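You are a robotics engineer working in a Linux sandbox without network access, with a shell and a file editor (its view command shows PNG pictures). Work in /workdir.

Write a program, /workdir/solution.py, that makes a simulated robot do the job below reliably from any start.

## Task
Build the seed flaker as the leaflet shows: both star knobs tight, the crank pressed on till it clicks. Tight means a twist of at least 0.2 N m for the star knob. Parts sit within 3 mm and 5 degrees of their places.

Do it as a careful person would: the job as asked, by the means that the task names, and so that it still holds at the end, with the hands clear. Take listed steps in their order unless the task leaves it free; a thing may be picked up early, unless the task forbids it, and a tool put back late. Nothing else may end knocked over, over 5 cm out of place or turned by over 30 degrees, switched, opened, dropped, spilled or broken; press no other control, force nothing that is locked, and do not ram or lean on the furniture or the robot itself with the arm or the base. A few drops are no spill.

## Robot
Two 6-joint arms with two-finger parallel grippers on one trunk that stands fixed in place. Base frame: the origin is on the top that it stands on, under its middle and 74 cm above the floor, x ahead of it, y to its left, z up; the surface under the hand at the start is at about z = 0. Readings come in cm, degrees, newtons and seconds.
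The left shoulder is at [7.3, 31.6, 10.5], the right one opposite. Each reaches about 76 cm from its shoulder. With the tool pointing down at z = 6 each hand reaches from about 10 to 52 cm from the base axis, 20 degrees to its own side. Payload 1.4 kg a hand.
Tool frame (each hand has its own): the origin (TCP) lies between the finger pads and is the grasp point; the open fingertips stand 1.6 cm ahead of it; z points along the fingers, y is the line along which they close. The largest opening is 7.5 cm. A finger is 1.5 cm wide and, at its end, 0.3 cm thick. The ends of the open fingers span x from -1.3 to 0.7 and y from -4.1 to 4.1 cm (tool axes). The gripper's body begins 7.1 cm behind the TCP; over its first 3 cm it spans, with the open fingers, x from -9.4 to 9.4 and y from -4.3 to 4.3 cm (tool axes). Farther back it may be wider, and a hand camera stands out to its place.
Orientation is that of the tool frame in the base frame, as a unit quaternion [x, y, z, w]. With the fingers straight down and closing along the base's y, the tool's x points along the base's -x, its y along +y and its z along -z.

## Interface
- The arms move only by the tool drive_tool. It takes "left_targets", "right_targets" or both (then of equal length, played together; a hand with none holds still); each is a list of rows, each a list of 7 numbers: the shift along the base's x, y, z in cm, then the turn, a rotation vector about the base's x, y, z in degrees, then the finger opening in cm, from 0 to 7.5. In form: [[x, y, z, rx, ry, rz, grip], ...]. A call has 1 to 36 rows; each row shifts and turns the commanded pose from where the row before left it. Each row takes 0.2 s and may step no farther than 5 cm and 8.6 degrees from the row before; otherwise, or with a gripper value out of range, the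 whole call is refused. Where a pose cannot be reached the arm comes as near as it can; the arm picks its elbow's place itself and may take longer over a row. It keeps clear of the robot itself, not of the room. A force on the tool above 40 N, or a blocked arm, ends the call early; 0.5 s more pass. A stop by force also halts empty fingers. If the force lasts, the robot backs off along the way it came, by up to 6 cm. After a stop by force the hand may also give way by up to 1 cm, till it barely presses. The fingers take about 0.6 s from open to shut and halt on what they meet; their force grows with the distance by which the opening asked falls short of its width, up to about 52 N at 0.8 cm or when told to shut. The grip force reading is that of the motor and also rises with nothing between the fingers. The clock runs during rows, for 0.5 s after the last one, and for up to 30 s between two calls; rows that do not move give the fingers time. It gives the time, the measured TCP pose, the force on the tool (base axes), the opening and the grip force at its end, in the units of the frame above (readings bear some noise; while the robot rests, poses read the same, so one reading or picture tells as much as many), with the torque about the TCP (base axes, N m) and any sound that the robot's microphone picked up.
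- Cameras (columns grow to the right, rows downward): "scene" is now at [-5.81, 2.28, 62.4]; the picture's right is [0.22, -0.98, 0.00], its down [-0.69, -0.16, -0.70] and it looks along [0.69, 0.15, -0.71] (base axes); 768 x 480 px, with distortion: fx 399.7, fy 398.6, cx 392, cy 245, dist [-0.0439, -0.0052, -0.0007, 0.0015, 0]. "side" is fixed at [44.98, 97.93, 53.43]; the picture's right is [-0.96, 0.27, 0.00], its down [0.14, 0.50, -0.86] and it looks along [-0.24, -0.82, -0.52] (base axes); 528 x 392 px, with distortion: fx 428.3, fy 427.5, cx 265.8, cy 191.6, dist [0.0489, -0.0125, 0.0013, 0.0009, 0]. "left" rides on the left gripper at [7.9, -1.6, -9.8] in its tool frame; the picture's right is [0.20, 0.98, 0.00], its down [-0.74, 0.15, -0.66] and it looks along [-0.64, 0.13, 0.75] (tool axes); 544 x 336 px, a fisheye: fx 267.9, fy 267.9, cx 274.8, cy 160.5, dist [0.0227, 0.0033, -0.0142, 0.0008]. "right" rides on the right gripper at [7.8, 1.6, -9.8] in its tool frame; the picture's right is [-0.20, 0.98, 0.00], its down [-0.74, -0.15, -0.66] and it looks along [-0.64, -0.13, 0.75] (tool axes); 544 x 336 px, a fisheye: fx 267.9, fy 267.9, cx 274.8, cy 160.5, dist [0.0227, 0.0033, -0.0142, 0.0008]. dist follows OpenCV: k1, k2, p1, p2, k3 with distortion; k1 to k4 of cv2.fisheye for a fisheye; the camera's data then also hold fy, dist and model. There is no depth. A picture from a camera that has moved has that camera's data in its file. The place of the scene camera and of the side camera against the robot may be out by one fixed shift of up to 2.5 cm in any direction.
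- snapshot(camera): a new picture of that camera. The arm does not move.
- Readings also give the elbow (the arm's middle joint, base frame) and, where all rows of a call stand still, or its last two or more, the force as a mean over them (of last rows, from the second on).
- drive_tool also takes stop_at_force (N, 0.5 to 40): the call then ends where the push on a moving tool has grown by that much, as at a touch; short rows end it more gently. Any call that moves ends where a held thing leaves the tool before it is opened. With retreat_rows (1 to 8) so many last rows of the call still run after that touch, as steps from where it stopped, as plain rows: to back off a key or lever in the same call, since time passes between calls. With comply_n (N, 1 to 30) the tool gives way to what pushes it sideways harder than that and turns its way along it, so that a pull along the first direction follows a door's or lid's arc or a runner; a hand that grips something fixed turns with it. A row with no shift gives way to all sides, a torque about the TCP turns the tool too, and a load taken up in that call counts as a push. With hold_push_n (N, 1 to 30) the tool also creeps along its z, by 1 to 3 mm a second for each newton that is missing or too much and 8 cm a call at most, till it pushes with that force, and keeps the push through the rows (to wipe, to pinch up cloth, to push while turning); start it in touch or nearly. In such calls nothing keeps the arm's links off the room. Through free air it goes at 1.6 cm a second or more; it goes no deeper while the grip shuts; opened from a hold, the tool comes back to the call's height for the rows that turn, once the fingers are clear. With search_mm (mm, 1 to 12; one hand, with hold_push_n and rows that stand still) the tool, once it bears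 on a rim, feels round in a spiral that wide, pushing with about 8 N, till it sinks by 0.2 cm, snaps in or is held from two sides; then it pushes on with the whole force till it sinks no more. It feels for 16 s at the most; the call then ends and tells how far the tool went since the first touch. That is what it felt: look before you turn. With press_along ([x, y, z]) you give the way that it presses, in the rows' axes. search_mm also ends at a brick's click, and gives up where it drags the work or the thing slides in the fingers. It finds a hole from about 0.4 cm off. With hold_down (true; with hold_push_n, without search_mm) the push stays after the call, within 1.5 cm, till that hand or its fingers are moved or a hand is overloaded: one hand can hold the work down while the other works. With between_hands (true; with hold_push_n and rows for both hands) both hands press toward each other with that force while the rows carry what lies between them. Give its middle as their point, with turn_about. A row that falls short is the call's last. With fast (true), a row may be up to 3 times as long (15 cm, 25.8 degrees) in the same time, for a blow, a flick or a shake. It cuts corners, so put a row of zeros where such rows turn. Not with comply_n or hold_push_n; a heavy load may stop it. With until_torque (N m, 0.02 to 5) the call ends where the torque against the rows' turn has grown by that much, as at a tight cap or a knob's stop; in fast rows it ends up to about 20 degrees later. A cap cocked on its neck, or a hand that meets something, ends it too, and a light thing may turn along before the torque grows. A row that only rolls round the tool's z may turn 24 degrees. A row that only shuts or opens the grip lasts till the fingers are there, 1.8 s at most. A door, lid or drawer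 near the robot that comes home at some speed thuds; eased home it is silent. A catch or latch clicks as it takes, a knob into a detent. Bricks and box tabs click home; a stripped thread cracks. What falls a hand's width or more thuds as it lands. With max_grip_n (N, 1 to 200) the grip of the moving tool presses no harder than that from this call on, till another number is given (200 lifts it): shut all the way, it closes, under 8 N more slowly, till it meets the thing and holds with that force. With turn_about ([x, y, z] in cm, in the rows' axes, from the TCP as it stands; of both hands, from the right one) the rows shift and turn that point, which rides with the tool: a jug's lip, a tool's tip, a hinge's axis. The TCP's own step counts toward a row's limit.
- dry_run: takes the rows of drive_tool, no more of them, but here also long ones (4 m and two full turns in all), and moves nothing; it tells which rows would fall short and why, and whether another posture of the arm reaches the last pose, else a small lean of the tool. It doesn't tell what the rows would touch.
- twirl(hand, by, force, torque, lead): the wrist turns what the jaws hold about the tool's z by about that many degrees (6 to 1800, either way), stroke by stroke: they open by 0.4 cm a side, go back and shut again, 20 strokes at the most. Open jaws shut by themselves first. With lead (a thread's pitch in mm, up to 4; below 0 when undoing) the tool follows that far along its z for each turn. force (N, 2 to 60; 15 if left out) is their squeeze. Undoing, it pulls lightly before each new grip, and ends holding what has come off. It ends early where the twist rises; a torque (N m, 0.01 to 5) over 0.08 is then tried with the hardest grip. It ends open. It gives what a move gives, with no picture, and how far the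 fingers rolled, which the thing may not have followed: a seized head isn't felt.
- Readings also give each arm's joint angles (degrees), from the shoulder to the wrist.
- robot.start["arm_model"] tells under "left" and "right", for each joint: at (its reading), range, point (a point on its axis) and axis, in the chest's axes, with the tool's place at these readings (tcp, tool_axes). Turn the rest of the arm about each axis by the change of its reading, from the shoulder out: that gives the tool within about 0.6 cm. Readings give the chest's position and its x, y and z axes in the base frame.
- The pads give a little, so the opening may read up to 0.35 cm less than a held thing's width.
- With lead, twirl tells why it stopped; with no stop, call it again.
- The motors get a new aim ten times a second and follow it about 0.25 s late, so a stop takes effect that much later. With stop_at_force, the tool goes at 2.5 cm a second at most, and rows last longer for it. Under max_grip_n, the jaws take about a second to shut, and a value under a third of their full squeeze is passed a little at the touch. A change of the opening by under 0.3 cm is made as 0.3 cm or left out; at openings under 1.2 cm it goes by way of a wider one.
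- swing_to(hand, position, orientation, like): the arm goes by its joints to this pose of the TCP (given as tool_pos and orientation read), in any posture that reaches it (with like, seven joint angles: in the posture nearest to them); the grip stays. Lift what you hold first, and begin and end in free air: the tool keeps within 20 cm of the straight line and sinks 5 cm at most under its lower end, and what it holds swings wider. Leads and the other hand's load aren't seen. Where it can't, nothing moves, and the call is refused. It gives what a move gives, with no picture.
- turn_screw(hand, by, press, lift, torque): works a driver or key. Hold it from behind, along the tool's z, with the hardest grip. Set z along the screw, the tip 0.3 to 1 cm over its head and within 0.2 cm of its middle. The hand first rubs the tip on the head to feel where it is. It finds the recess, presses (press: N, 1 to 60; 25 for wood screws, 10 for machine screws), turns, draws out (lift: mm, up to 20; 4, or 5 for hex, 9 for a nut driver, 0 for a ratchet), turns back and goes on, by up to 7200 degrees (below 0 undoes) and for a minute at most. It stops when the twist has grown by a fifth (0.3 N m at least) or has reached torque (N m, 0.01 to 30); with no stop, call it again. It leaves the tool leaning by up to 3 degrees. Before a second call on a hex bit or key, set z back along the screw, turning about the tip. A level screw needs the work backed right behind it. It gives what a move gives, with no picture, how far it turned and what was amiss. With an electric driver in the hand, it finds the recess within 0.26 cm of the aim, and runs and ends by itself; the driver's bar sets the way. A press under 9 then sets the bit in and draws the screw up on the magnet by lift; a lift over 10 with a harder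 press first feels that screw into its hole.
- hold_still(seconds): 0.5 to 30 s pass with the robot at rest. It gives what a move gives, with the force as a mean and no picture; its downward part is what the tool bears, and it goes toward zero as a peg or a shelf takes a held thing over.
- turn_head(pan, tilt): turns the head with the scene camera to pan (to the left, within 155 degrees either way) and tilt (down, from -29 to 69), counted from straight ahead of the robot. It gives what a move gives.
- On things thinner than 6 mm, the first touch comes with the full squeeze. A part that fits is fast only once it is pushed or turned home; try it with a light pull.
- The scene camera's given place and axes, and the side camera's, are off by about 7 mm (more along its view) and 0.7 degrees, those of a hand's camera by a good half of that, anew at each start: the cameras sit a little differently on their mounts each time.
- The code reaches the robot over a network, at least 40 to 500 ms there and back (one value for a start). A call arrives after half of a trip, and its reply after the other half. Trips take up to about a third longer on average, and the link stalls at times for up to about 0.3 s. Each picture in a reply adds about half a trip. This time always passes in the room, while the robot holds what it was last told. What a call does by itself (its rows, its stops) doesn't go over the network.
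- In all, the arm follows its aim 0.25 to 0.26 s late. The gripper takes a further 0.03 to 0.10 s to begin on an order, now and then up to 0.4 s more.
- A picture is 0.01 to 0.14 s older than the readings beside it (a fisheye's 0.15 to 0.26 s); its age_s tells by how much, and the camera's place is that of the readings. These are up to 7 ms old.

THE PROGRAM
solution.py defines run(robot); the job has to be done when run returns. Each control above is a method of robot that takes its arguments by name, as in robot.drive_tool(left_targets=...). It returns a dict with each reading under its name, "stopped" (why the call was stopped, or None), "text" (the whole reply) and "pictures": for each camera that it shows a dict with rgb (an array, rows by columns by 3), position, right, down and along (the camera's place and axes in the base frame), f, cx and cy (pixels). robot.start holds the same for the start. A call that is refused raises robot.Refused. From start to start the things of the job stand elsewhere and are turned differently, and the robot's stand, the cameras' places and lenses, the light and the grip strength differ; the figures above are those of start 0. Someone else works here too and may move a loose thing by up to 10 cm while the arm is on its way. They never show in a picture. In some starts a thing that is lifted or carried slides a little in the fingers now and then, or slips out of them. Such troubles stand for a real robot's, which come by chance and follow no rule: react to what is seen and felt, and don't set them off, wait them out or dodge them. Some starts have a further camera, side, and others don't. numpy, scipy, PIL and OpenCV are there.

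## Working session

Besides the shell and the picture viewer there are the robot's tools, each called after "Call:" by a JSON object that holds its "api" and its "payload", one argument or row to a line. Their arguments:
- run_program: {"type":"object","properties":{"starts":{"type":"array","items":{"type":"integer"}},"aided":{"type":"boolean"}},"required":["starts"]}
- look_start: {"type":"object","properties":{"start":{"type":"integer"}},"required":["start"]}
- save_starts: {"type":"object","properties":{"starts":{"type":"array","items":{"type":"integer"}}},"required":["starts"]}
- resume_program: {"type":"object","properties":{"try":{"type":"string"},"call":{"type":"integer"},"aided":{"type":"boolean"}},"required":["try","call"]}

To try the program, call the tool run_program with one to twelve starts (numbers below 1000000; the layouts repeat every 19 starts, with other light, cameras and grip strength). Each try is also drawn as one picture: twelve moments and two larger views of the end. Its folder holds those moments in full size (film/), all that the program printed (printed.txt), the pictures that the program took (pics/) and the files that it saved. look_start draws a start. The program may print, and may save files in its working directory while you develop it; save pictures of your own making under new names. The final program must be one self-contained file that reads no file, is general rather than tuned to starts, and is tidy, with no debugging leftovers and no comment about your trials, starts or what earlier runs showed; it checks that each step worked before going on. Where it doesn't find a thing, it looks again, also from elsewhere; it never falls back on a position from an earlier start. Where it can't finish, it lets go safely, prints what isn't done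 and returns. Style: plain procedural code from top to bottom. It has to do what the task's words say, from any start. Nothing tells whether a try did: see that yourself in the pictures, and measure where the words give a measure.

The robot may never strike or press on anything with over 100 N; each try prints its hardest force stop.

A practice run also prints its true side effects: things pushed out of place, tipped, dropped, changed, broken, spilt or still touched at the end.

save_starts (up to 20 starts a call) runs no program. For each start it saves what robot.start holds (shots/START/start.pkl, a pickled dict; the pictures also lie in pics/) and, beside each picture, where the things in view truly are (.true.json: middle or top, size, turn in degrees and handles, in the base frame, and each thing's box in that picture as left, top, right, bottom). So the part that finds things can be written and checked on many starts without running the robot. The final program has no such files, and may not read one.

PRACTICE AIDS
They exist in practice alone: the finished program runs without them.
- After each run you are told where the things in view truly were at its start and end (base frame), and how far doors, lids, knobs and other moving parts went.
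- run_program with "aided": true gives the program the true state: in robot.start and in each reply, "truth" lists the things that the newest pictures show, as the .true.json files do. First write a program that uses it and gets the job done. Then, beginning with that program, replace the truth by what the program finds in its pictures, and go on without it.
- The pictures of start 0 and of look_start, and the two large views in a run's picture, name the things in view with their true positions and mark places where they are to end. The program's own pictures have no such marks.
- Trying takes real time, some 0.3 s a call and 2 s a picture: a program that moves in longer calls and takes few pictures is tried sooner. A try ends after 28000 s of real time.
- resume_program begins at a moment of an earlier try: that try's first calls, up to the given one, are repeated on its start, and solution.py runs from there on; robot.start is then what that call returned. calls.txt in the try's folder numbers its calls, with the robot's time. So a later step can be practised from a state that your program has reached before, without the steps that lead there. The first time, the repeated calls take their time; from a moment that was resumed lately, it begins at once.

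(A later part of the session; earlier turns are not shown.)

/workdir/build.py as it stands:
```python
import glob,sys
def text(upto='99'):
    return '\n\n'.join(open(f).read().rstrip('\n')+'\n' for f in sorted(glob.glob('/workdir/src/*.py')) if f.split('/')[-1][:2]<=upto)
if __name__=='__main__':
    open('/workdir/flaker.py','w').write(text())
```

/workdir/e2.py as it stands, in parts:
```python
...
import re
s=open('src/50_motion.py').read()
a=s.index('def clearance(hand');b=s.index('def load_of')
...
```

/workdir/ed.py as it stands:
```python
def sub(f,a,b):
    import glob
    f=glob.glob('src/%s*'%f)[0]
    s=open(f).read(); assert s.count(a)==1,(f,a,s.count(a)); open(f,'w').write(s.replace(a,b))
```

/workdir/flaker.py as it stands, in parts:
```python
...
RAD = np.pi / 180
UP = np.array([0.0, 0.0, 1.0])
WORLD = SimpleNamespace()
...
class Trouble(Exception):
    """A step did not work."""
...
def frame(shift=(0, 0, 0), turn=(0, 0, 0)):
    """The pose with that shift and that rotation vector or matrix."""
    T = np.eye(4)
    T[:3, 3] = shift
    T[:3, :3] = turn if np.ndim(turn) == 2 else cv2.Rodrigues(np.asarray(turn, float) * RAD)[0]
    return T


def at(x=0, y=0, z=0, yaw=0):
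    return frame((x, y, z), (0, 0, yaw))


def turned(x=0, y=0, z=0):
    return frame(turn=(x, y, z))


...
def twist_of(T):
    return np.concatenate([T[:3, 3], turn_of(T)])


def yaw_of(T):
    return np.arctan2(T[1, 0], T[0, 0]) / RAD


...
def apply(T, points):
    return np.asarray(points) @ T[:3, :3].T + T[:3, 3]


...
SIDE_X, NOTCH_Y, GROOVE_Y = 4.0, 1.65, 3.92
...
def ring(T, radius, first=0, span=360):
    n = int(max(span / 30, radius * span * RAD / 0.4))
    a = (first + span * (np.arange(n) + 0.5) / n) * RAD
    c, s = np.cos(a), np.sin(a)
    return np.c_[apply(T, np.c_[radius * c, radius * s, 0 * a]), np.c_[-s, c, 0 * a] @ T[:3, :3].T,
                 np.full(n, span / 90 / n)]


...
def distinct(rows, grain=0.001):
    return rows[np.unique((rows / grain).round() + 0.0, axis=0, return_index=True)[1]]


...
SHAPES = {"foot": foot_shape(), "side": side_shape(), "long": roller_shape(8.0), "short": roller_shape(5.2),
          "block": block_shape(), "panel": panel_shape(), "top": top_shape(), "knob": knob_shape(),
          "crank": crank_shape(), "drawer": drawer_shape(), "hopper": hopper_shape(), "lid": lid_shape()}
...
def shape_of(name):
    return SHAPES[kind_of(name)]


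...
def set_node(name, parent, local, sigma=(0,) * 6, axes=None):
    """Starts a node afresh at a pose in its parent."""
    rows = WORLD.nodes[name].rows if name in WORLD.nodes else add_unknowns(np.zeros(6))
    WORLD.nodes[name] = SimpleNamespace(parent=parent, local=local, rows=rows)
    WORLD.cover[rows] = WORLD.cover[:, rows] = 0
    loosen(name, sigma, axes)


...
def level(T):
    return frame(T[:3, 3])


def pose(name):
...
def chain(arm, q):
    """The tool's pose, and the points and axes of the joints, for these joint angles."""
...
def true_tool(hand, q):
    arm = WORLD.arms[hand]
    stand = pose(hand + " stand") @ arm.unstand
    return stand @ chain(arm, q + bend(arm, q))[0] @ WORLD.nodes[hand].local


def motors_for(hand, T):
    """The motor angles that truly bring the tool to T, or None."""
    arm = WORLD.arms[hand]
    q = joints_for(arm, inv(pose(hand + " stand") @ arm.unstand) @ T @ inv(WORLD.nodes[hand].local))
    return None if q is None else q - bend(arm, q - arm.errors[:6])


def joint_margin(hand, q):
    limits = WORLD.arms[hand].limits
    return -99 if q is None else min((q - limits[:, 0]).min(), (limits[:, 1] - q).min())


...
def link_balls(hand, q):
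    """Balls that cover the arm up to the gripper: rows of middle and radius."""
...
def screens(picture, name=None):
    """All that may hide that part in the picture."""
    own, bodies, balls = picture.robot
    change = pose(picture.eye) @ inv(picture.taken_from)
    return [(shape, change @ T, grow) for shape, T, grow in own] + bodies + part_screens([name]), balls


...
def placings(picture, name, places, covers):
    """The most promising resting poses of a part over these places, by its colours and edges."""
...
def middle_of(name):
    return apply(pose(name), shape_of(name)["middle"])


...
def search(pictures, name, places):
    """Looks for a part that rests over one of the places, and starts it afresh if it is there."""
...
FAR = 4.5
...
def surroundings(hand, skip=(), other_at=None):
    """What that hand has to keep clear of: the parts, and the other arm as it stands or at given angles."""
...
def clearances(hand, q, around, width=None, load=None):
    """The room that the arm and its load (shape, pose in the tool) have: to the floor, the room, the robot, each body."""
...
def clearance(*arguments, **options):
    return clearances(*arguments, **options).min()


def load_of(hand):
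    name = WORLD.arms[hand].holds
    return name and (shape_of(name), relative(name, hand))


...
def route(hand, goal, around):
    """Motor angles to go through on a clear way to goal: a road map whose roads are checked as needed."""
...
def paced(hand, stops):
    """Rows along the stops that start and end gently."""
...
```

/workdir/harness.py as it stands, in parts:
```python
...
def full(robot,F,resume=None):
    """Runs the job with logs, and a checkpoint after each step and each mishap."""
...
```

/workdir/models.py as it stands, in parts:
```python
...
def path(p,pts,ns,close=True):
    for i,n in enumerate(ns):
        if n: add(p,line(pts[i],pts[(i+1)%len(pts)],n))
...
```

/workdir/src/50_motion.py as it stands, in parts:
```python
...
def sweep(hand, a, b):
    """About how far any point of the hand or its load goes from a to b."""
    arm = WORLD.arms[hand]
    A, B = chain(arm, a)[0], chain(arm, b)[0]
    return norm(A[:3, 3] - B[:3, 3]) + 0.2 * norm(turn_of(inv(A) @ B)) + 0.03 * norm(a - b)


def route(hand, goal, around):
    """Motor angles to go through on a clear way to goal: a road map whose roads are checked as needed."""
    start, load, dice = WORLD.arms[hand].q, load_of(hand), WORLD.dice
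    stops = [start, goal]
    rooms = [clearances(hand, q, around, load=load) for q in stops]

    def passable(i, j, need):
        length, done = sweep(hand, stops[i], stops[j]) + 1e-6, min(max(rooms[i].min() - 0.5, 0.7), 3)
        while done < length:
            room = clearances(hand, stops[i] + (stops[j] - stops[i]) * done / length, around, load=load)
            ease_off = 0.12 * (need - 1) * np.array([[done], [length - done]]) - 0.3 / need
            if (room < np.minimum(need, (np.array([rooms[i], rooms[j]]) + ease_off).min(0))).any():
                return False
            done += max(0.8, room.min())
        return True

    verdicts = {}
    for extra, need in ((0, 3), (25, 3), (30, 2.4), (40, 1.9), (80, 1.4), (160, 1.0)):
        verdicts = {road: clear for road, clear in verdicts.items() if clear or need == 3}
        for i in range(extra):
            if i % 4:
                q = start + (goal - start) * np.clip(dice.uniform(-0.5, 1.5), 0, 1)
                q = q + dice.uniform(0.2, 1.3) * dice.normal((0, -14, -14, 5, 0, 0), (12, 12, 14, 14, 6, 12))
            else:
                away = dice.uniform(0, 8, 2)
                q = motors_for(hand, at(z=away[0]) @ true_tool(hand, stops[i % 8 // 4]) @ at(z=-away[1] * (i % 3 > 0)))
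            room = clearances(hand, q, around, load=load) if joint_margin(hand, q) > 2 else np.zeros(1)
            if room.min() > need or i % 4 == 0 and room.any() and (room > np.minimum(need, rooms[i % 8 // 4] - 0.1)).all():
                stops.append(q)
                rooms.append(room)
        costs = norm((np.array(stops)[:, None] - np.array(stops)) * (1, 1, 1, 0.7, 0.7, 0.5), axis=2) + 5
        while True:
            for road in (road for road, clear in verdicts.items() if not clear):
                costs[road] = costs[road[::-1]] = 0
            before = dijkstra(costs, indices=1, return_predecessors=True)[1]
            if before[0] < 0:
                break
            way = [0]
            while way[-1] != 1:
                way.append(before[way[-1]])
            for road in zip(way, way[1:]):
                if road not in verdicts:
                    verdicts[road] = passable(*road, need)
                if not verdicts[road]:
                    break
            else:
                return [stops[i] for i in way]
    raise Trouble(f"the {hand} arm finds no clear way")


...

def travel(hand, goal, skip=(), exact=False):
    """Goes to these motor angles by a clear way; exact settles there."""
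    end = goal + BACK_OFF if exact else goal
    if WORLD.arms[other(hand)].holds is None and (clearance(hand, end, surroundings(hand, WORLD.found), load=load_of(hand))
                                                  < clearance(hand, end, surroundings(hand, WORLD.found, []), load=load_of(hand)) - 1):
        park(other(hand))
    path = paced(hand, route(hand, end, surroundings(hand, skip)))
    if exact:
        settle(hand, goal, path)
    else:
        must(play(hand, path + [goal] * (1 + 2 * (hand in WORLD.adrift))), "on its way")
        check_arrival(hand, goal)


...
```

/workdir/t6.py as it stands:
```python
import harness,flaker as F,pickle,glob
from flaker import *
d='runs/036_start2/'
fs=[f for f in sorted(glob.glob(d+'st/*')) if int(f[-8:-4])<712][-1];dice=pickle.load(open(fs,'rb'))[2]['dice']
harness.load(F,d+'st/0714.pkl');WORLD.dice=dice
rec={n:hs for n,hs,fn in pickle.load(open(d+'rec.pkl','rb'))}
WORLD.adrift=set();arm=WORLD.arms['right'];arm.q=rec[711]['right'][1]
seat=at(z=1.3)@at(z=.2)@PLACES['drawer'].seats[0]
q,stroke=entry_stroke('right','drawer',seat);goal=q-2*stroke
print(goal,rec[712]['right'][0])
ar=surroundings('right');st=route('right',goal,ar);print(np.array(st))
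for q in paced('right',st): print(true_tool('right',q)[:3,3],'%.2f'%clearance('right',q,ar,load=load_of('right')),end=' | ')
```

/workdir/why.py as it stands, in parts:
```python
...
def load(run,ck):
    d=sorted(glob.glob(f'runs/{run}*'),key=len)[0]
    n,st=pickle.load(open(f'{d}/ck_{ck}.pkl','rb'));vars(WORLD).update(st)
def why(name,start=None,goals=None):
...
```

```bash
cd /workdir && python3 - <<'E'
from ed import sub
sub('50',"[[0, 0, z, 4 if z else 6] for z in range(0, 60, 5)]","[[0, 0, z, 2.5 if z else 6] for z in range(0, 60, 4)]")
E
python3 build.py; time python3 t6.py; python3 - <<'E'
import sys;sys.path.insert(0,'/workdir')
from why import *
import os;os.chdir('/workdir')
load('036_start9','t545');why('top')
E
cat plan_test.py; cat show.py crop.py dbg.py | head -90
```

```text
[ 79.69  33.31  70.24  61.76  85.14 -15.48] [ 79.87  33.53  70.65  61.48  85.1  -15.36]
[[ 26.33  24.38  85.81  63.43  75.36 -64.73]
 [ 33.59  11.54  74.16  63.35  73.92 -56.81]
 [ 79.54  24.84  61.73  58.1   81.55 -18.97]
 [ 79.69  33.31  70.24  61.76  85.14 -15.48]]
[ 40.04 -12.94   8.29] 3.03 | [ 40.23 -12.18   9.73] 3.00 | [ 40.4  -10.94  12.19] 4.50 | [40.39 -9.76 14.73] 4.50 | [40.19 -8.67 17.34] 4.50 | [39.8  -7.67 20.  ] 4.50 | [39.48 -7.12 21.62] 4.50 | [39.36 -6.94 22.16] 4.50 | [38.87 -5.93 22.09] 4.50 | [38.08 -4.41 21.99] 4.50 | [36.61 -1.93 21.81] 4.50 | [34.94  0.48 21.63] 3.35 | [33.09  2.81 21.44] 3.17 | [31.05  5.03 21.25] 2.83 | [28.84  7.15 21.04] 1.98 | [26.46  9.14 20.84] 1.61 | [23.91 10.98 20.63] 1.49 | [21.2  12.67 20.41] 1.54 | [18.34 14.2  20.19] 2.08 | [15.35 15.54 19.96] 2.34 | [13.5  16.25 19.82] 2.15 | [12.87 16.47 19.78] 2.10 | [12.89 16.26 18.73] 1.50 | [12.92 15.9  17.18] 1.53 | [12.94 15.18 14.68] 1.68 | [12.93 14.31 12.28] 1.81 | [12.9  13.31  9.98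] 1.85 | [12.87 12.65  8.65] 1.93 | [12.86 12.42  8.22] 1.53 | top [43.05 13.11  0.02  0.16 -0.05 98.72] foot [ 29.49  15.68   0.02  -0.16   0.24 -84.51]
left -30/-9.00>6/0.50 31/-1.29>6/0.50 -33/-9.00>13/0.51 44/-1.42>13/0.51 -37/-9.00>21/0.55 57/-1.42>21/0.55 36/-1.88>7/0.46 -22/-9.00>7/0.46 49/-3.00>15/0.47 -26/-9.00>15/0.47 58/-3.19>22/0.48 -30/-9.00>22/0.48 -9/-9.00>4/1.12 28/0.05>4/1.12 -14/-9.00>9/1.12 35/-0.03>9/1.12 -20/-9.00>14/1.12 43/-0.09>14/1.12 35/0.05>5/1.06 -4/-9.00>5/1.06 43/-0.03>10/1.07 -9/-9.00>10/1.07 50/-0.09>15/1.07 -15/-9.00>15/1.07
right -99/-9.00>-99/-9.00 -99/-9.00>-99/-9.00 -99/-9.00>-99/-9.00 19/-1.42>-99/-9.00 -99/-9.00>-99/-9.00 40/-1.42>-99/-9.00 -99/-9.00>-99/-9.00 -99/-9.00>-99/-9.00 -99/-9.00>-99/-9.00 -99/-9.00>-99/-9.00 -99/-9.00>-99/-9.00 -99/-9.00>-99/-9.00 -99/-9.00>-99/-9.00 -99/-9.00>-99/-9.00 16/-0.03>-99/-9.00 -99/-9.00>-99/-9.00 37/-0.09>16/1.08 -99/-9.00>16/1.08 -99/-9.00>-99/-9.00 -99/-9.00>-99/-9.00 -99/-9.00>-99/-9.00 -99/-9.00>-99/-9.00 -99/-9.00>-99/-9.00 -99/-9.00>-99/-9.00
import dbg,flaker as F,numpy as np,time,sys
from flaker import *
def setup(s):
    begin(dbg.Fake(s));T=dbg.truth(s);cnt={}
    WORLD.seats={'foot':at()}
    for t in T:
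        n=t['name'];k={'flaker foot':'foot','flaker side':'side','guard panel':'panel','bearing block':'block','flaker top':'top','seed hopper':'hopper','hopper lid':'lid','flake drawer':'drawer','star knob':'knob'}.get(n,n)
        x,y,_=t['centre'];z=t['foot_top_z'][0];yaw=t['yaw']
        if 'roller' in k: P=at(x,y+(1.4 if 'long' in k else 0),2,-90)
        elif k=='drawer': P=at(x,y,.4,yaw)@at(y=-3.7)
        else: P=at(x,y,z,yaw)
        if k in('side','panel','block','knob'): cnt[k]=cnt.get(k,0)+1;k+=' %d'%cnt[k]
        set_node(k,None,P);WORLD.found.add(k)
    set_node('knob 2',None,at(y=-6.5)@pose('knob 1'));set_node('crank',None,at(0,13.5)@pose('drawer')@at(z=1.08)@at(-.4,0));WORLD.found|={'knob 2','crank'}
ORDER=["side 1","side 2","short roller","long roller","block 1","block 2","block 3","block 4","panel 1","panel 2","top","knob 1","knob 2","crank","drawer","hopper","lid"]
if __name__=='__main__':
  for s in eval(sys.argv[1]):
    setup(s);WORLD.trays=find_trays(developed('scene',WORLD.robot.start['pictures']['scene']));f0=twist_of(pose('foot'))[[0,1,5]].round()
    if len(WORLD.trays)<2: print(s,'trays',len(WORLD.trays));continue
    site=site_pose();sl=next(slides(site),None);set_node('foot',None,site);out=[]
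    for n in ORDER:
        if n not in WORLD.found: out.append(n+' missing');WORLD.seats[n]=PLACES[n].seats[0];set_node(n,'foot',WORLD.seats[n]);continue
        G=seat_goals(n);o=next(carries(n,pose(n),G),None);rel=''
        if o is None:
            rel='*';o=next((o for y in range(0,360,45) for o in carries(n,at(15,5,pose(n)[2,3]-.4,y),G)),None)
        i=0
        if o:
            h,g,i=o;qs=[motors_for(h,T@g.T) for T in G[i]]
            out.append('%s%s:%s%.0f'%(n[:2],rel,h[0],min(joint_margin(h,q) for q in qs)))
        else: out.append(n+' NO')
        WORLD.seats[n]=PLACES[n].seats[i];set_node(n,'foot',WORLD.seats[n])
    print(s,f0,twist_of(site)[[0,1,5]].round(),sl and len(sl[1]),'|'.join(out),flush=True)
import sys,glob,harness,flaker as F,dbg,cv2,numpy as np
# show.py run n1 n2 ... [names]: overlays, with the state of the next saved picture when asked with +
run=sorted(glob.glob(f"runs/{sys.argv[1]}*"),key=len)[0];ims=[]
names=[a for a in sys.argv[2:] if not a.isdigit()]
for n in [a for a in sys.argv[2:] if a.isdigit()]:
    p=harness.load(F,f'{run}/st/{int(n):04d}.pkl')
    raw=cv2.resize(dbg.bright(p.lens['rgb']),None,fx=1.5,fy=1.5,interpolation=cv2.INTER_CUBIC)
    if p.camera!='scene': raw=cv2.rotate(raw,cv2.ROTATE_180)
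    if names and names[0]!='raw':
        F.WORLD.found|=set(names)
        for k in names: print(n,k,F.track(p,k))
    im=cv2.resize(dbg.overlay(p,None,3),(816,504),interpolation=cv2.INTER_AREA)
    ims.append(np.hstack([cv2.resize(raw,(816,504)),im]) if 'raw' not in names else cv2.resize(raw,(816,504)))
if 'raw' in names:
    ims+=[ims[0]*0]*(len(ims)%2);ims=[np.hstack(ims[i:i+2]) for i in range(0,len(ims),2)]
cv2.imwrite('v/show.jpg',np.vstack(ims))
import sys,glob,harness,flaker as F,dbg,cv2,numpy as np
# crop.py run part half_px n...: zoomed crops about a part's origin, raw above and overlay below
run=sorted(glob.glob(f"runs/{sys.argv[1]}*"),key=len)[0];part=sys.argv[2];h=int(sys.argv[3]);ims=[]
for n in sys.argv[4:]:
    p=harness.load(F,f'{run}/st/{int(n):04d}.pkl');z=4
    F.track_all(p,[k for k in F.WORLD.found if F.norm(F.middle_of(k)-F.middle_of(part))<12])
    u,v=F.to_pixels(p.lens,F.apply(F.inv(F.pose(p.eye)),F.pose(part)[:3,3]))
    raw=cv2.resize(dbg.bright(p.lens['rgb']),None,fx=z,fy=z,interpolation=cv2.INTER_CUBIC);ov=dbg.overlay(p,None,z)
    if p.camera!='scene': ov=cv2.rotate(ov,cv2.ROTATE_180)
    c=[cv2.resize(cv2.getRectSubPix(i,(2*h*z,2*h*z),(float(u*z),float(v*z))),(400,400),interpolation=cv2.INTER_AREA) for i in (raw,ov)]
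    ims.append(np.vstack([cv2.rotate(i,cv2.ROTATE_180) if p.camera!='scene' else i for i in c]))
cv2.imwrite('v/show.jpg',np.hstack(ims))
import cv2,numpy as np,json,glob,pickle
from mont import mont,bright
import flaker as F
np.set_printoptions(precision=2,suppress=True,linewidth=170)
def overlay(pic,names=None,z=1,fingers=False):
    im=cv2.resize(bright(pic.lens['rgb']),None,fx=z,fy=z,interpolation=cv2.INTER_CUBIC);C=F.pose(pic.eye)
    for n in (names or F.WORLD.found):
        e=F.edges_in_sight(pic.lens,C,F.shape_of(n),F.pose(n),F.screens(pic,n))
        if len(e)==0: continue
        uv,nn,w,_=F.projected(pic.lens,F.inv(C)@F.pose(n),e);off,cl=F.edge_offsets(pic,uv,nn,1.)
        for p,o,k in zip(uv,off,cl): cv2.circle(im,tuple(((p+.5)*z*8-4).astype(int)),2*z+2,(0,255,0) if k>.3 and abs(o)<1 else (255,0,255),-1,cv2.LINE_AA,3)
    return cv2.rotate(im,cv2.ROTATE_180) if pic.camera!='scene' else im
def truth(s):
    T={}
    for f in glob.glob(f'/workdir/shots/{s}/pics/*.true.json'):
        for t in json.load(open(f))['things']: T[(t['name'],tuple(t['centre']))]=t
    return list(T.values())
class Fake:
    def __init__(s,n): s.start=pickle.load(open(f'/workdir/shots/{n}/start.pkl','rb'))
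real	0m9.390s
user	0m9.362s
sys	0m0.088s
```

```bash
cd /workdir && python3 - <<'E'
from ed import sub
sub('50',"""                away = dice.uniform(0, 8, 2)
                q = motors_for(hand, at(z=away[0]) @ true_tool(hand, stops[i % 8 // 4]) @ at(z=-away[1] * (i % 3 > 0)))
""","""                up, back, aside = *dice.uniform(0, 8, 2) * (1, i % 3 == 1), dice.normal(0, 3, 2) * (i % 3 == 2)
                q = motors_for(hand, at(*aside, up) @ true_tool(hand, stops[i % 8 // 4]) @ at(z=-back))
""")
sub('50',"            if i % 4:\n","            if i % 2:\n")
sub('50',"stops[i % 8 // 4]","stops[i % 4 // 2]")
sub('50',"i % 4 == 0 and room.any() and (room > np.minimum(need, rooms[i % 8 // 4] - 0.1)).all()","i % 2 == 0 and room.any() and (room > np.minimum(need, rooms[i % 4 // 2] - 0.1)).all()")
sub('50',"((0, 3), (25, 3), (30, 2.4), (40, 1.9), (80, 1.4), (160, 1.0))","((0, 3), (36, 3), (48, 2.4), (60, 1.9), (100, 1.4), (160, 1.0))")
E
python3 build.py; cat > t6c.py <<'E'
exec(open('t6.py').read().split("ar=surroundings")[0])
import time
ar=surroundings('right')
for k in range(6):
    t=time.time();st=route('right',goal,ar);print(len(st),'%.1f s'%(time.time()-t),np.array([clearance('right',q,ar,load=load_of('right')) for q in paced('right',st)]).round(1)[::2])
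E
python3 t6c.py
```

```text
[ 79.69  33.31  70.24  61.76  85.14 -15.48] [ 79.87  33.53  70.65  61.48  85.1  -15.36]
6 41.1 s [2.9 4.5 4.5 4.5 4.5 2.5 1.5 1.8 1.7 1.6 1.6 1.7 2.3 2.2 1.9 1.9 2.5 1.7]
4 13.0 s [2.8 4.5 4.5 4.5 4.5 4.  2.2 2.  2.2 2.1 2.3 2.2 2.4 2.  1.5]
4 40.7 s [3.2 2.1 4.2 3.7 3.6 4.  4.4 4.5 2.9 1.8 2.2 2.8 2.2 2.3 1.5]
4 24.6 s [2.9 4.5 4.5 3.6 3.5 2.9 2.6 2.3 2.3 2.1 1.9 1.8 1.7 1.9 1.5]
5 146.0 s [2.6 4.5 4.4 3.7 1.8 2.  2.8 2.1 2.3 2.  2.5 1.6 1.4 2.1 2.2 2.3 1.5]
4 24.1 s [2.6 4.5 4.5 2.5 2.2 2.9 3.1 2.4 3.  2.2 1.8 2.1 2.3 2.4 2.6 1.5]
```

```bash
cd /workdir && cat > t6c.py <<'E'
exec(open('t6.py').read().split("ar=surroundings")[0])
import time
ar=surroundings('right');names=['floor','room','robot']+sorted(WORLD.found-{'drawer'})+['f1','f2','palm']
print(WORLD.arms['left'].q,pose('left')[:3,3])
load=load_of('right')
for q in [goal]+[motors_for('right',at(-a,0,z)@true_tool('right',goal)) for a in (0,3) for z in (3,6,10,14,18)]+paced('right',[np.array([33.59,11.54,74.16,63.35,73.92,-56.81]),np.array([79.54,24.84,61.73,58.1,81.55,-18.97])]):
    t=time.time();c=clearances('right',q,ar,load=load);print(true_tool('right',q)[:3,3],'%.0f'%joint_margin('right',q),{n:round(x,1) for n,x in zip(names,c.tolist()) if x<3},'%.3f'%(time.time()-t))
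E
python3 t6c.py
```

```text
[ 79.69  33.31  70.24  61.76  85.14 -15.48] [ 79.87  33.53  70.65  61.48  85.1  -15.36]
[-112.09   22.12   68.58   62.82   91.29    6.63] [-9.81 68.77 16.83]
[12.86 12.42  8.22] 26 {'crank': 2.7, 'foot': 1.5, 'panel 2': 2.7, 'short roller': 2.5, 'side 1': 2.0, 'side 2': 2.0} 0.003
[12.86 12.42 11.22] 19 {'block 4': 2.9, 'crank': 3.0, 'panel 2': 2.7, 'short roller': 2.2, 'side 1': 2.0, 'side 2': 2.0, 'top': 2.0} 0.002
[12.86 12.42 14.22] 11 {'block 3': 2.9, 'block 4': 2.8, 'panel 2': 2.7, 'short roller': 2.4, 'side 1': 2.0, 'side 2': 2.0, 'top': 2.1} 0.002
[12.86 12.42 18.22] -4 {'room': 2.1, 'robot': 2.9, 'foot': 2.8, 'panel 2': 2.7, 'side 1': 2.0, 'side 2': 2.0, 'top': 2.1} 0.002Traceback (most recent call last):
  File "/workdir/t6c.py", line 7, in <module>
    t=time.time();c=clearances('right',q,ar,load=load);print(true_tool('right',q)[:3,3],'%.0f'%joint_margin('right',q),{n:round(x,1) for n,x in zip(names,c.tolist()) if x<3},'%.3f'%(time.time()-t))
                    ~~~~~~~~~~^^^^^^^^^^^^^^^^^^^^^^^^
  File "/workdir/flaker.py", line 1244, in clearances
    tool, links = true_tool(hand, q), link_balls(hand, q)
                  ~~~~~~~~~^^^^^^^^^
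  File "/workdir/flaker.py", line 567, in true_tool
    return stand @ chain(arm, q + bend(arm, q))[0] @ WORLD.nodes[hand].local
                                  ~~~~^^^^^^^^
  File "/workdir/flaker.py", line 560, in bend
    offsets[1:4] += arm.errors[6:] * weight_on_joints(arm, q)
                                     ~~~~~~~~~~~~~~~~^^^^^^^^
  File "/workdir/flaker.py", line 551, in weight_on_joints
    T, points, axes = chain(arm, q)
                      ~~~~~^^^^^^^^
  File "/workdir/flaker.py", line 512, in chain
    for i, turn in enumerate(arm.axes * (q * RAD)[:, None]):
                                         ~~^~~~~
TypeError: unsupported operand type(s) for *: 'NoneType' and 'float'
```

```bash
cd /workdir && python3 - <<'E'
from ed import sub
sub('20',"    if apart > 2:\n","    if apart > FAR:\n")
sub('50',"FAR = 4.5\n","")
sub('20',"SIDE_X, NOTCH_Y, GROOVE_Y = 4.0, 1.65, 3.92\n","SIDE_X, NOTCH_Y, GROOVE_Y = 4.0, 1.65, 3.92\nFAR = 4.5\n")
E
python3 build.py; cat > t6c.py <<'E'
exec(open('t6.py').read().split("ar=surroundings")[0])
import time
ar=surroundings('right')
for k in range(6):
    t=time.time();st=route('right',goal,ar);print(len(st),'%.1f s'%(time.time()-t),np.array([clearance('right',q,ar,load=load_of('right')) for q in paced('right',st)]).round(1)[::2])
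E
python3 t6c.py
```

```text
[ 79.69  33.31  70.24  61.76  85.14 -15.48] [ 79.87  33.53  70.65  61.48  85.1  -15.36]
5 44.8 s [2.7 4.5 4.5 3.4 2.  2.5 2.  1.8 2.3 1.6 1.7 1.7 2.  1.9 2.2 2.2 1.5]
4 17.1 s [2.8 4.5 4.5 4.5 4.5 4.5 3.4 2.  2.2 2.1 2.5 2.5 2.4 2.  1.5]
4 48.6 s [3.2 4.5 4.5 3.7 3.6 4.  4.4 4.5 2.9 1.8 3.9 3.8 3.4 2.4 1.5]
4 37.9 s [2.9 4.5 4.5 4.5 3.5 3.4 3.8 2.9 2.3 1.8 1.9 1.8 1.7 1.9 1.5]
4 189.9 s [2.5 4.  4.5 4.4 1.8 1.9 3.3 4.5 2.5 1.5 2.2 1.4 2.8 1.  2.1 2.2 2.3 1.5]
4 35.3 s [2.6 4.5 4.5 3.9 3.6 4.4 3.4 3.4 3.  2.9 1.8 3.  2.9 2.8 2.6 1.5]
```

```bash
cd /workdir && cat > t6d.py <<'E'
exec(open('t6.py').read().split("ar=surroundings")[0])
import time
ar=surroundings('right');names=['floor','room','robot']+sorted(WORLD.found-{'drawer'})+['f1','f2','palm']
load=load_of('right')
for q in [goal]+[motors_for('right',at(-a,0,z)@true_tool('right',goal)) for a in (0,3) for z in (3,6,10)]+paced('right',[np.array([33.59,11.54,74.16,63.35,73.92,-56.81]),np.array([79.54,24.84,61.73,58.1,81.55,-18.97])]):
    if q is None: continue
    t=time.time();c=clearances('right',q,ar,load=load);print(true_tool('right',q)[:3,3],'%.0f'%joint_margin('right',q),{n:round(x,1) for n,x in zip(names,c.tolist()) if x<3},'%.3f'%(time.time()-t))
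print(WORLD.trays, link_balls('right',goal)[5:])
E
python3 t6d.py
```

```text
[ 79.69  33.31  70.24  61.76  85.14 -15.48] [ 79.87  33.53  70.65  61.48  85.1  -15.36]
[12.86 12.42  8.22] 26 {'foot': 1.5, 'panel 2': 2.7, 'side 1': 2.0, 'side 2': 2.0} 0.003
[12.86 12.42 11.22] 19 {'panel 2': 2.7, 'side 1': 2.0, 'side 2': 2.0, 'top': 2.0} 0.003
[12.86 12.42 14.22] 11 {'panel 2': 2.7, 'side 1': 2.0, 'side 2': 2.0, 'top': 2.1} 0.003
[12.86 12.42 18.22] -4 {'room': 2.1, 'robot': 2.9, 'panel 2': 2.7, 'side 1': 2.0, 'side 2': 2.0, 'top': 2.1} 0.002
[ 9.86 12.42 11.22] 20 {'robot': 1.6} 0.002
[ 9.86 12.42 14.22] 12 {'robot': 1.5} 0.002
[ 9.86 12.42 18.22] -2 {'room': 2.1, 'robot': 1.6} 0.002
[38.87 -5.93 22.09] 25 {} 0.001
[38.08 -4.41 21.99] 25 {} 0.001
[36.61 -1.93 21.81] 26 {} 0.001
[34.94  0.48 21.63] 26 {} 0.001
[33.09  2.8  21.44] 26 {} 0.002
[31.06  5.03 21.25] 27 {'knob 2': 2.8} 0.002
[28.84  7.15 21.04] 27 {'knob 2': 2.0, 'side 2': 2.9} 0.003
[26.46  9.13 20.84] 28 {'knob 2': 1.6, 'side 2': 2.5, 'top': 2.7} 0.003
[23.91 10.98 20.63] 28 {'knob 2': 1.5, 'side 2': 2.6, 'top': 2.3} 0.003
[21.2  12.67 20.41] 29 {'knob 2': 1.5, 'side 2': 2.7, 'top': 2.3} 0.003
[18.35 14.19 20.19] 29 {'room': 2.4, 'knob 1': 2.2, 'knob 2': 2.7, 'top': 2.4} 0.003
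[15.36 15.53 19.96] 30 {'room': 2.6, 'knob 1': 2.5, 'top': 2.3} 0.002
[13.5  16.25 19.82] 30 {'room': 2.7, 'top': 2.2} 0.002
[12.88 16.47 19.78] 30 {'room': 2.8, 'top': 2.1} 0.002
[namespace(T=array([[ 1.  ,  0.  ,  0.  , 35.75],
       [ 0.  ,  1.  ,  0.  , 47.75],
       [ 0.  ,  0.  ,  1.  ,  0.  ],
       [ 0.  ,  0.  ,  0.  ,  1.  ]]), half=array([15.5, 14.3])), namespace(T=array([[  1. ,   0. ,   0. ,  36.5],
       [  0. ,   1. ,   0. , -13. ],
       [  0. ,   0. ,   1. ,   0. ],
       [  0. ,   0. ,   0. ,   1. ]]), half=array([15.5, 16.8]))] [[  9.03 -13.74  32.54   6.  ]
 [ 10.19  -7.54  32.65   6.5 ]
 [ 11.34  -1.34  32.75   5.5 ]
 [ 12.49   4.86  32.85   5.  ]
 [ 13.64  11.06  32.95   5.  ]
 [ 15.06  18.71  27.46   5.  ]
 [ 14.01  13.04  25.83   4.5 ]
 [ 13.93  14.02  22.44   4.5 ]]
```

```bash
cd /workdir && python3 - <<'E'
import re
s=open('src/50_motion.py').read()
a=s.index('def route(');b=s.index('def travel(')
new='''def route(hand, goal, around):
    """Motor angles to go through on a clear way to goal, and how much room that way leaves.

    The way is found on a road map whose roads are checked as needed.
    """
    start, load, dice = WORLD.arms[hand].q, load_of(hand), WORLD.dice
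    stops, verdicts = [start, goal], {}
    rooms = [clearances(hand, q, around, load=load) for q in stops]

    def passable(i, j, need):
        length, done = sweep(hand, stops[i], stops[j]) + 1e-6, min(max(rooms[i].min() - 0.5, 0.7), 3)
        while done < length:
            room = clearances(hand, stops[i] + (stops[j] - stops[i]) * done / length, around, load=load)
            ease_off = 0.12 * (need - 1) * np.array([[done], [length - done]]) - 0.3 / need
            if (room < np.minimum(need, (np.array([rooms[i], rooms[j]]) + ease_off).min(0))).any():
                return False
            done += max(0.8, room.min())
        return True

    for extra, need in ((0, 3), (36, 3), (36, 2.4), (48, 1.9), (72, 1.4), (120, 1.0)):
        for i in range(extra):
            end = i % 4 // 2
            if i % 2:
                q = start + (goal - start) * np.clip(dice.uniform(-0.5, 1.5), 0, 1)
                q = q + dice.uniform(0.2, 1.3) * dice.normal((0, -14, -14, 5, 0, 0), (12, 12, 14, 14, 6, 12))
            else:
                up, back, aside = *dice.uniform(0, (12, 8)) * (1, i % 3 == 1), dice.normal(0, 3, 2) * (i % 3 == 2)
                q = motors_for(hand, at(*aside, up) @ true_tool(hand, stops[end]) @ at(z=-back))
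            room = clearances(hand, q, around, load=load) if joint_margin(hand, q) > 2 else np.full(1, -9)
            if (room > (need if i % 2 else np.minimum(need, rooms[end] - 0.1))).all():
                stops.append(q)
                rooms.append(room)
        costs = norm((np.array(stops)[:, None] - np.array(stops)) * (1, 1, 1, 0.7, 0.7, 0.5), axis=2) + 5
        verdicts = {road: clear for road, clear in verdicts.items() if clear or need == 3}
        for _ in range(150):
            for road in (road for road, clear in verdicts.items() if not clear):
                costs[road] = costs[road[::-1]] = 0
            before, way = dijkstra(costs, indices=1, return_predecessors=True)[1], [0]
            if before[0] < 0:
                break
            while way[-1] != 1:
                way.append(before[way[-1]])
            roads = sorted((sorted(road, key=lambda i: rooms[i].min()) for road in zip(way, way[1:])),
                           key=lambda road: rooms[road[0]].min())
            for road in map(tuple, roads):
                if road not in verdicts:
                    verdicts[road] = passable(*road, need)
                if not verdicts[road]:
                    break
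            else:
                return [stops[i] for i in way], need
    raise Trouble(f"the {hand} arm finds no clear way")


def paced(hand, stops, room):
    """Rows along the stops that start and end gently, and go the slower the less room there is."""
    arm, path, pace = WORLD.arms[hand], [], np.array([3.5, 7.8]) * room / 3
    for a, b in zip(stops, stops[1:]):
        poses = [chain(arm, a + (b - a) * s)[0] for s in np.linspace(0, 1, 5)]
        steps = np.array([twist_of(inv(A) @ B) for A, B in zip(poses, poses[1:])])
        count = int(4 * (norm(steps.reshape(-1, 2, 3), axis=2) / pace).max()) + 1
        shares = np.r_[0.4, np.arange(count) + 1, count + 0.6, count + 0.8] / (count + 0.8)
        path += [a + (b - a) * s for s in shares]
    return path


'''
s=s[:a]+new+s[b:]
s=s.replace("paced(hand, route(hand, end,","paced(hand, *route(hand, end,")
open('src/50_motion.py','w').write(s)
E
python3 build.py; sed -i "s/st=route('right',goal,ar);print(len(st),/st,need=route('right',goal,ar);print(len(st),need,/;s/paced('right',st)/paced('right',st,3)/" t6c.py; python3 t6c.py
```

```text
[ 79.69  33.31  70.24  61.76  85.14 -15.48] [ 79.87  33.53  70.65  61.48  85.1  -15.36]Traceback (most recent call last):
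  File "/workdir/t6c.py", line 5, in <module>
    t=time.time();st,need=route('right',goal,ar);print(len(st),need,'%.1f s'%(time.time()-t),np.array([clearance('right',q,ar,load=load_of('right')) for q in paced('right',st,3)]).round(1)[::2])
                          ~~~~~^^^^^^^^^^^^^^^^^
  File "/workdir/flaker.py", line 1329, in route
    raise Trouble(f"the {hand} arm finds no clear way")
flaker.Trouble: the right arm finds no clear way
```

```bash
cd /workdir && python3 - <<'E'
from ed import sub
sub('50',"""        for _ in range(150):
            for road in (road for road, clear in verdicts.items() if not clear):
                costs[road] = costs[road[::-1]] = 0
            before, way""","""        while True:
            before, way""")
sub('50',"""        verdicts = {road: clear for road, clear in verdicts.items() if clear or need == 3}
""","""        distant = costs > np.sort(costs)[:, min(14, len(stops) - 1), None]
        costs[2:, 2:][(distant & distant.T)[2:, 2:]] = 0
""")
sub('50',"""                if road not in verdicts:
                    verdicts[road] = passable(*road, need)
                if not verdicts[road]:
                    break
""","""                if road not in checked and not passable(*road, need):
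                    costs[road] = costs[road[::-1]] = 0
                    break
                checked.add(road)
""")
sub('50',"stops, verdicts = [start, goal], {}","stops, checked = [start, goal], set()")
sub('50',"links[:, 3:] - balls[:, 3]).min())]","links[:, 3:] - balls[:, 3]).min() + 1.5)]")
sub('80',"travel(hand, q - stroke * 2)","travel(hand, q - stroke * 3.2)")
E
python3 build.py; python3 t6c.py; sed -i 's/goal=q-2\*stroke/goal=q-3.2*stroke/' t6.py;  python3 t6c.py
```

```text
[ 79.69  33.31  70.24  61.76  85.14 -15.48] [ 79.87  33.53  70.65  61.48  85.1  -15.36]
[ 81.19  32.4   71.69  61.12  85.52 -14.03] [ 79.87  33.53  70.65  61.48  85.1  -15.36]
4 1.0 4.7 s [2.9 4.5 4.5 4.5 4.2 3.  3.5 2.8 1.3 2.6 3.2 3.1 2. ]
6 1.9 1.3 s [2.8 4.5 4.5 4.5 4.5 4.5 4.1 3.5 2.4 2.9 2.3 2.2 2.6 2.4 2.9 2.8 3.1 3.4 3.2 1.5]
4 1.4 2.6 s [2.6 4.5 4.1 1.9 2.1 2.1 1.5 2.1 3.8 2.5 2.7 3.4 1.8]
4 1.0 5.0 s [2.7 4.5 4.5 4.5 1.5 3.5 3.6 2.6 1.3 2.  2.9 2.8 2.9 1.9]
5 1.0 5.6 s [2.6 4.5 4.5 3.3 1.8 1.8 2.8 2.3 3.  2.3 2.7 2.3 1.9 3.4 3.2 3.3 1.8]
5 1.0 5.0 s [2.8 4.5 4.5 4.5 4.5 2.4 2.4 3.4 3.  2.5 1.5 2.9 3.5 3.8 3.2 1.5]Traceback (most recent call last):
  File "/workdir/t6c.py", line 5, in <module>
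    t=time.time();st,need=route('right',goal,ar);print(len(st),need,'%.1f s'%(time.time()-t),np.array([clearance('right',q,ar,load=load_of('right')) for q in paced('right',st,3)]).round(1)[::2])
                          ~~~~~^^^^^^^^^^^^^^^^^
  File "/workdir/flaker.py", line 1328, in route
    raise Trouble(f"the {hand} arm finds no clear way")
flaker.Trouble: the right arm finds no clear way
```

```bash
cd /workdir && sed -i "s/61.73,58.1,81.55,-18.97\])\])/61.73,58.1,81.55,-18.97])],3)/" t6d.py && python3 t6d.py | head -8
```

```text
[ 81.19  32.4   71.69  61.12  85.52 -14.03] [ 79.87  33.53  70.65  61.48  85.1  -15.36]
[11.68 12.29  8.22] 27 {'foot': 1.5} 0.003
[11.68 12.29 11.21] 20 {} 0.003
[11.68 12.29 14.21] 12 {} 0.003
[11.68 12.29 18.22] -2 {'room': 2.1} 0.002
[ 8.68 12.29 11.21] 21 {'robot': 2.3} 0.002
[ 8.68 12.29 14.21] 13 {'robot': 2.2} 0.002
[ 8.68 12.29 18.22] -1 {'room': 2.1, 'robot': 2.2} 0.002
```

```bash
cd /workdir && python3 - <<'E'
from ed import sub
sub('50',"""                up, back, aside = *dice.uniform(0, (12, 8)) * (1, i % 3 == 1), dice.normal(0, 3, 2) * (i % 3 == 2)
                q = motors_for(hand, at(*aside, up) @ true_tool(hand, stops[end]) @ at(z=-back))
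""","""                x, y, up, back = dice.uniform((-14, -14, 0, 0), (14, 14, 10, 8)) * ((i % 3 > 0,) * 2 + (1, i % 5 < 2))
                q = motors_for(hand, at(x, y, up) @ true_tool(hand, stops[end]) @ at(z=-back))
""")
E
python3 build.py; python3 t6c.py
```

```text
[ 81.19  32.4   71.69  61.12  85.52 -14.03] [ 79.87  33.53  70.65  61.48  85.1  -15.36]
3 2.4 0.7 s [2.5 3.8 3.5 3.4 3.3 2.4 4.5 4.5 4.  3.5 1.9]
5 1.4 2.3 s [2.7 4.5 4.5 3.5 1.5 2.6 2.5 2.3 2.4 2.2 2.5 2.  3.2 2.4 3.2 3.6 1.9]
4 1.4 2.9 s [2.6 4.4 4.  2.1 2.7 2.4 2.5 1.9 3.4 4.5 4.5 3.8 1.8]
3 1.4 2.7 s [2.5 4.  3.2 3.8 2.9 2.8 2.9 3.2 4.5 3.7 2. ]
4 1.4 2.4 s [2.5 3.8 3.8 3.8 3.8 3.5 2.4 3.1 3.5 3.3 4.1 3.  1.5]
4 1.9 1.6 s [2.5 3.9 4.5 4.5 4.5 3.8 2.4 3.5 3.8 3.6 3.  1.7]
```

```bash
cd /workdir && cat > e3.py <<'E'
from ed import sub
sub('50',"((0, 3), (36, 3), (36, 2.4), (48, 1.9), (72, 1.4), (120, 1.0))","((0, 3), (24, 3), (60, 3), (60, 2.4), (60, 1.9), (90, 1.4), (150, 1.0))")
# ---- shapes: rests
sub('20','''def finished(shape, rests=(), period=360):
    """Adds what the searches and the clearance checks need; period is the symmetry about z."""''',
'''def finished(shape, period=360, tumbles=(), rack=None):
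    """Adds what the searches and the clearance checks need.

    period is the symmetry about z, tumbles are the turns into the other ways in which the shape can lie,
    and rack is its height in its rack.
    """''')
sub('20','''    shape.update(edges=''','''    rests = [turned(*turn) for turn in [()] + list(tumbles)]
    rests = [at(*-apply(R, middle)[:2], -apply(R, points)[:, 2].min()) @ R for R in rests]
    shape.update(edges=''')
sub('20','''rests=list(rests) or [np.eye(4)], period=period)''','''rests=rests, laid_out=rests[:1] + [at(z=rack)] * bool(rack),
                 period=period)''')
sub('20','''[(h, 0.26), (13.15, 0.26)], [], None)
    return finished(shape)''','''[(h, 0.26), (13.15, 0.26)], [], None)
    return finished(shape, 360, [(0, 90), (0, -90), [90], [-90]])''')
sub('20',"return finished(shape, [at(z=1.6)], 360 if end > 5.2 else 180)","return finished(shape, 360 if end > 5.2 else 180)")
sub('20','''(1.48, 3), "brass", 0.25)
    return finished(shape, period=180)''','''(1.48, 3), "brass", 0.25)
    return finished(shape, 180, [[90], (0, 90), [180]])''')
sub('20','''for rows in shape["edges"]]
    return finished(shape, period=180)''','''for rows in shape["edges"]]
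    return finished(shape, 180, [[90]])''')
sub('20',"return finished(shape, [at(z=1), at()], 180)","return finished(shape, 180, rack=1)")
sub('20','''ring(at(z=1.6), 0.28))
    return finished(shape, period=0)''','''ring(at(z=1.6), 0.28))
    return finished(shape, 0, [[180], [90], [42]])''')
sub('20',"return finished(shape, [at(z=1.08)])","return finished(shape, 360, [[180], (0, 90), (0, -90)])")
sub('20','''(-0.6, 0.66)], [0], None)
    return finished(shape)''','''(-0.6, 0.66)], [0], None)
    return finished(shape, 360, [(0, 90), (0, -90), [180], [-90]])''')
sub('20','''[0, 3], "copper")
    return finished(shape, period=0)''','''[0, 3], "copper")
    return finished(shape, 0, [[180], [70.4], [90]])''')
sub('20','''(3.42, 1.03)], [1], "wood")
    return finished(shape, period=0)''','''(3.42, 1.03)], [1], "wood")
    return finished(shape, 0, [[140], [180]])''')
E
python3 - <<'E'
import sys;sys.path.insert(0,'/workdir')
from flaker import *
np.set_printoptions(precision=2,suppress=True)
for k,com in dict(crank=(1.9,2.2,0),drawer=(0,3.7,1.4),hopper=(0,0,3.9),lid=(0,0,1.0),knob=(0,0,.98),block=(0,0,1.66),side=(0,0,5.4)).items():
    P=np.vstack(SHAPES[k]['solids']);H=ConvexHull(P);E=distinct(H.equations,.002);com=np.array(com);out=[]
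    for e in E:
        h=-(e[:3]@com+e[3]);f=com+h*e[:3];on=P[np.abs(P@e[:3]+e[3])<.02]
        if (E[:,:3]@f+E[:,3]).max()<.004:
            a=np.cross(e[:3],[.3,.5,.8]);a/=norm(a);b=np.cross(e[:3],a);m=-(ConvexHull(np.c_[on@a,on@b]).equations@[f@a,f@b,1]).max()
            R=np.cross(e[:3],-UP);ang=np.arccos(-e[2])/RAD
            out.append((round(ang),tuple((R/(norm(R)+1e-9)*ang).round()[:2].tolist()) if SHAPES[k]['period'] else '',round(h,2),round(np.arctan2(m,h)/RAD)))
    print(k,sorted(set(out)))
E
```

```text
crank [(1, (-1.0, 0.0), np.float64(1.07), 29), (76, (76.0, 0.0), np.float64(3.22), 0), (90, (-26.0, -86.0), np.float64(1.5), 13), (90, (48.0, 76.0), np.float64(1.76), 18), (103, (103.0, -0.0), np.float64(3.22), 1), (114, (56.0, 99.0), np.float64(1.87), 1), (179, (-179.0, 0.0), np.float64(1.04), 34)]
drawer [(0, (0.0, 0.0), np.float64(1.4), 69), (85, (79.0, 33.0), np.float64(5.61), 0), (90, (-90.0, 0.0), np.float64(5.88), 13), (90, (-7.0, -90.0), np.float64(3.68), 21), (90, (-7.0, 90.0), np.float64(3.68), 21), (90, (81.0, -38.0), np.float64(5.59), 5), (90, (81.0, 38.0), np.float64(5.59), 4), (104, (98.0, 35.0), np.float64(5.77), 0), (179, (-179.0, -0.0), np.float64(2.11), 60)]
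hopper [(0, '', np.float64(3.9), 20), (71, '', np.float64(2.88), 11), (180, '', np.float64(3.1), 48)]
lid [(0, '', np.float64(1.0), 71), (90, '', np.float64(3.62), 3), (140, '', np.float64(2.5), 8), (180, '', np.float64(2.42), 23)]
knob [(0, '', np.float64(0.98), 34), (38, '', np.float64(1.18), 4), (90, '', np.float64(1.3), 12), (180, '', np.float64(0.62), 65)]
block [(0, (-0.0, 0.0), np.float64(1.66), 16), (77, (0.0, -77.0), np.float64(1.04), 3), (77, (0.0, 77.0), np.float64(1.04), 3), (90, (-90.0, -0.0), np.float64(0.78), 13), (90, (0.0, -90.0), np.float64(1.03), 10), (90, (0.0, 90.0), np.float64(1.03), 10), (90, (90.0, 0.0), np.float64(0.78), 13), (180, (0.0, -0.0), np.float64(1.34), 30)]
side [(0, (-0.0, 0.0), np.float64(5.4), 7), (90, (-90.0, 0.0), np.float64(4.79), 8), (90, (0.0, -90.0), np.float64(0.7), 82), (90, (0.0, 90.0), np.float64(0.7), 82), (90, (90.0, -0.0), np.float64(4.79), 8), (160, (-160.0, -0.0), np.float64(7.37), 3), (160, (-159.0, 17.0), np.float64(7.38), 1), (160, (159.0, 17.0), np.float64(7.38), 1), (160, (160.0, -0.0), np.float64(7.37), 3), (180, (0.0, 0.0), np.float64(7.75), 2)]
```

```bash
cd /workdir && python3 - <<'E'
s=open('e3.py').read()
s=s.replace("[(0, 90), (0, -90), [90], [-90]]","[(0, 90), (0, -90), (90, 0), (-90, 0)]").replace("[[90], (0, 90), [180]]","[(90, 0), (0, 90), (180, 0)]").replace("180, [[90]]","180, [(90, 0)]")
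s=s.replace("[[180], [90], [42]]","[(180, 0), (90, 0), (40, 0)]").replace("[[180], (0, 90), (0, -90)]","[(180, 0), (48, 76), (-26, -86)]")
s=s.replace("[(0, 90), (0, -90), [180], [-90]]","[(-7, 90), (-7, -90), (-179, 0), (-90, 0)]").replace("[[180], [70.4], [90]]","[(180, 0), (70.6, 0)]").replace("[[140], [180]]","[(140, 0), (180, 0)]").replace("[()] + list(tumbles)","[(0, 0), *tumbles]")
s+='''
# ---- vision
sub('40',"def placings(picture, name, places, covers):","def placings(picture, name, places, rests):")
sub('40',"    found = []\\n    for rest in shape[\\"rests\\"]:","    found, covers = [], screens(picture)\\n    for rest in rests:")
sub('40',"""shape["period"] if rest[2, 2] > 0.9 or shape["period"] == 360 else 360""","""shape["period"] if abs(rest[2, 2]) > 0.99 else 360""")
sub('40',"""            T = at(yaw=yaw) @ rest
            T[:2, 3] -= apply(T, shape["middle"])[:2]
""","""            T = at(yaw=yaw) @ rest
""")
sub('40',"len(best) < 8 and","len(best) < 4 + 4 * len(rests) and")
sub('40',\'\'\'def search(pictures, name, places):
    """Looks for a part that rests over one of the places, and starts it afresh if it is there."""
    WORLD.found.discard(name)
\'\'\',\'\'\'def search(pictures, name, places, fallen=False, lean=RESTING):
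    """Looks for a part over these places, as laid out or also fallen over, and starts it afresh if it is there.

    lean tells how far it may be from lying flat.
    """
    WORLD.found.discard(name)
    rests = shape_of(name)["laid_out"] + shape_of(name)["rests"][1:] * fallen
\'\'\')
sub('40',"""        for T in placings(picture, name, places, screens(picture)):
            set_node(name, None, T, RESTING + SLIDING * 0.5, level(T))
""","""        for T in placings(picture, name, places, rests):
            set_resting(name, T, lean + SLIDING * 0.5)
""")
sub('40',"""                hopes.append((merit, at(*seen[:2, 3], T[2, 3], yaw_of(seen @ inv(T))) @ frame(turn=T[:3, :3]), picture))
""","""                hopes.append((merit, laid_flat(seen, T) if lean is RESTING else seen, picture))
""")
sub('40',"len(tried) > 5","len(tried) > 4 + 2 * len(rests)")
sub('40',"pose(part)) < 0 or","pose(part)) < -lean[2] or")
sub('40',"set_node(name, None, T, RESTING + SLIDING * 0.3, level(T))","set_resting(name, T, lean + SLIDING * 0.3)")
sub('40',"set_node(name, None, best[0], RESTING + SLIDING * 0.4, level(best[0]))","set_resting(name, best[0], lean + SLIDING * 0.4)")
sub('40',"def grid(middle, half):",\'\'\'def set_resting(name, T, sigma):
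    set_node(name, None, T, sigma, at(*apply(T, shape_of(name)["middle"])))


def laid_flat(T, rest):
    """The pose nearest to T that has the height and the slant of rest."""
    return at(*T[:2, 3], rest[2, 3], yaw_of(T @ inv(rest))) @ frame(turn=rest[:3, :3])


def grid(middle, half):\'\'\')
sub('30',"SLIDING = ","LEANING = np.array([0, 0, 0.4, 8, 8, 0])\\nSLIDING = ")
sub('40',"    return SLIDING * 0.7, level(pose(name))","    return SLIDING * 0.7 + LEANING * 0.5 * (name in WORLD.fallen), at(*middle_of(name))")
sub('30',"adrift=set(),","adrift=set(), fallen=set(),")
'''
open('e3.py','w').write(s)
E
python3 e3.py; grep -n "level(" src/*.py
```

```text
src/30_state.py:39:def level(T):
src/80_handling.py:88:    rest = at(*(pose(name) @ inv(spot) @ level(spot))[:2, 3], spot[2, 3], yaw_of(pose(name) @ inv(spot))) @ frame(turn=spot[:3, :3])
src/80_handling.py:90:    set_node(name, None, rest, RESTING + SLIDING * 0.25, level(rest))
```

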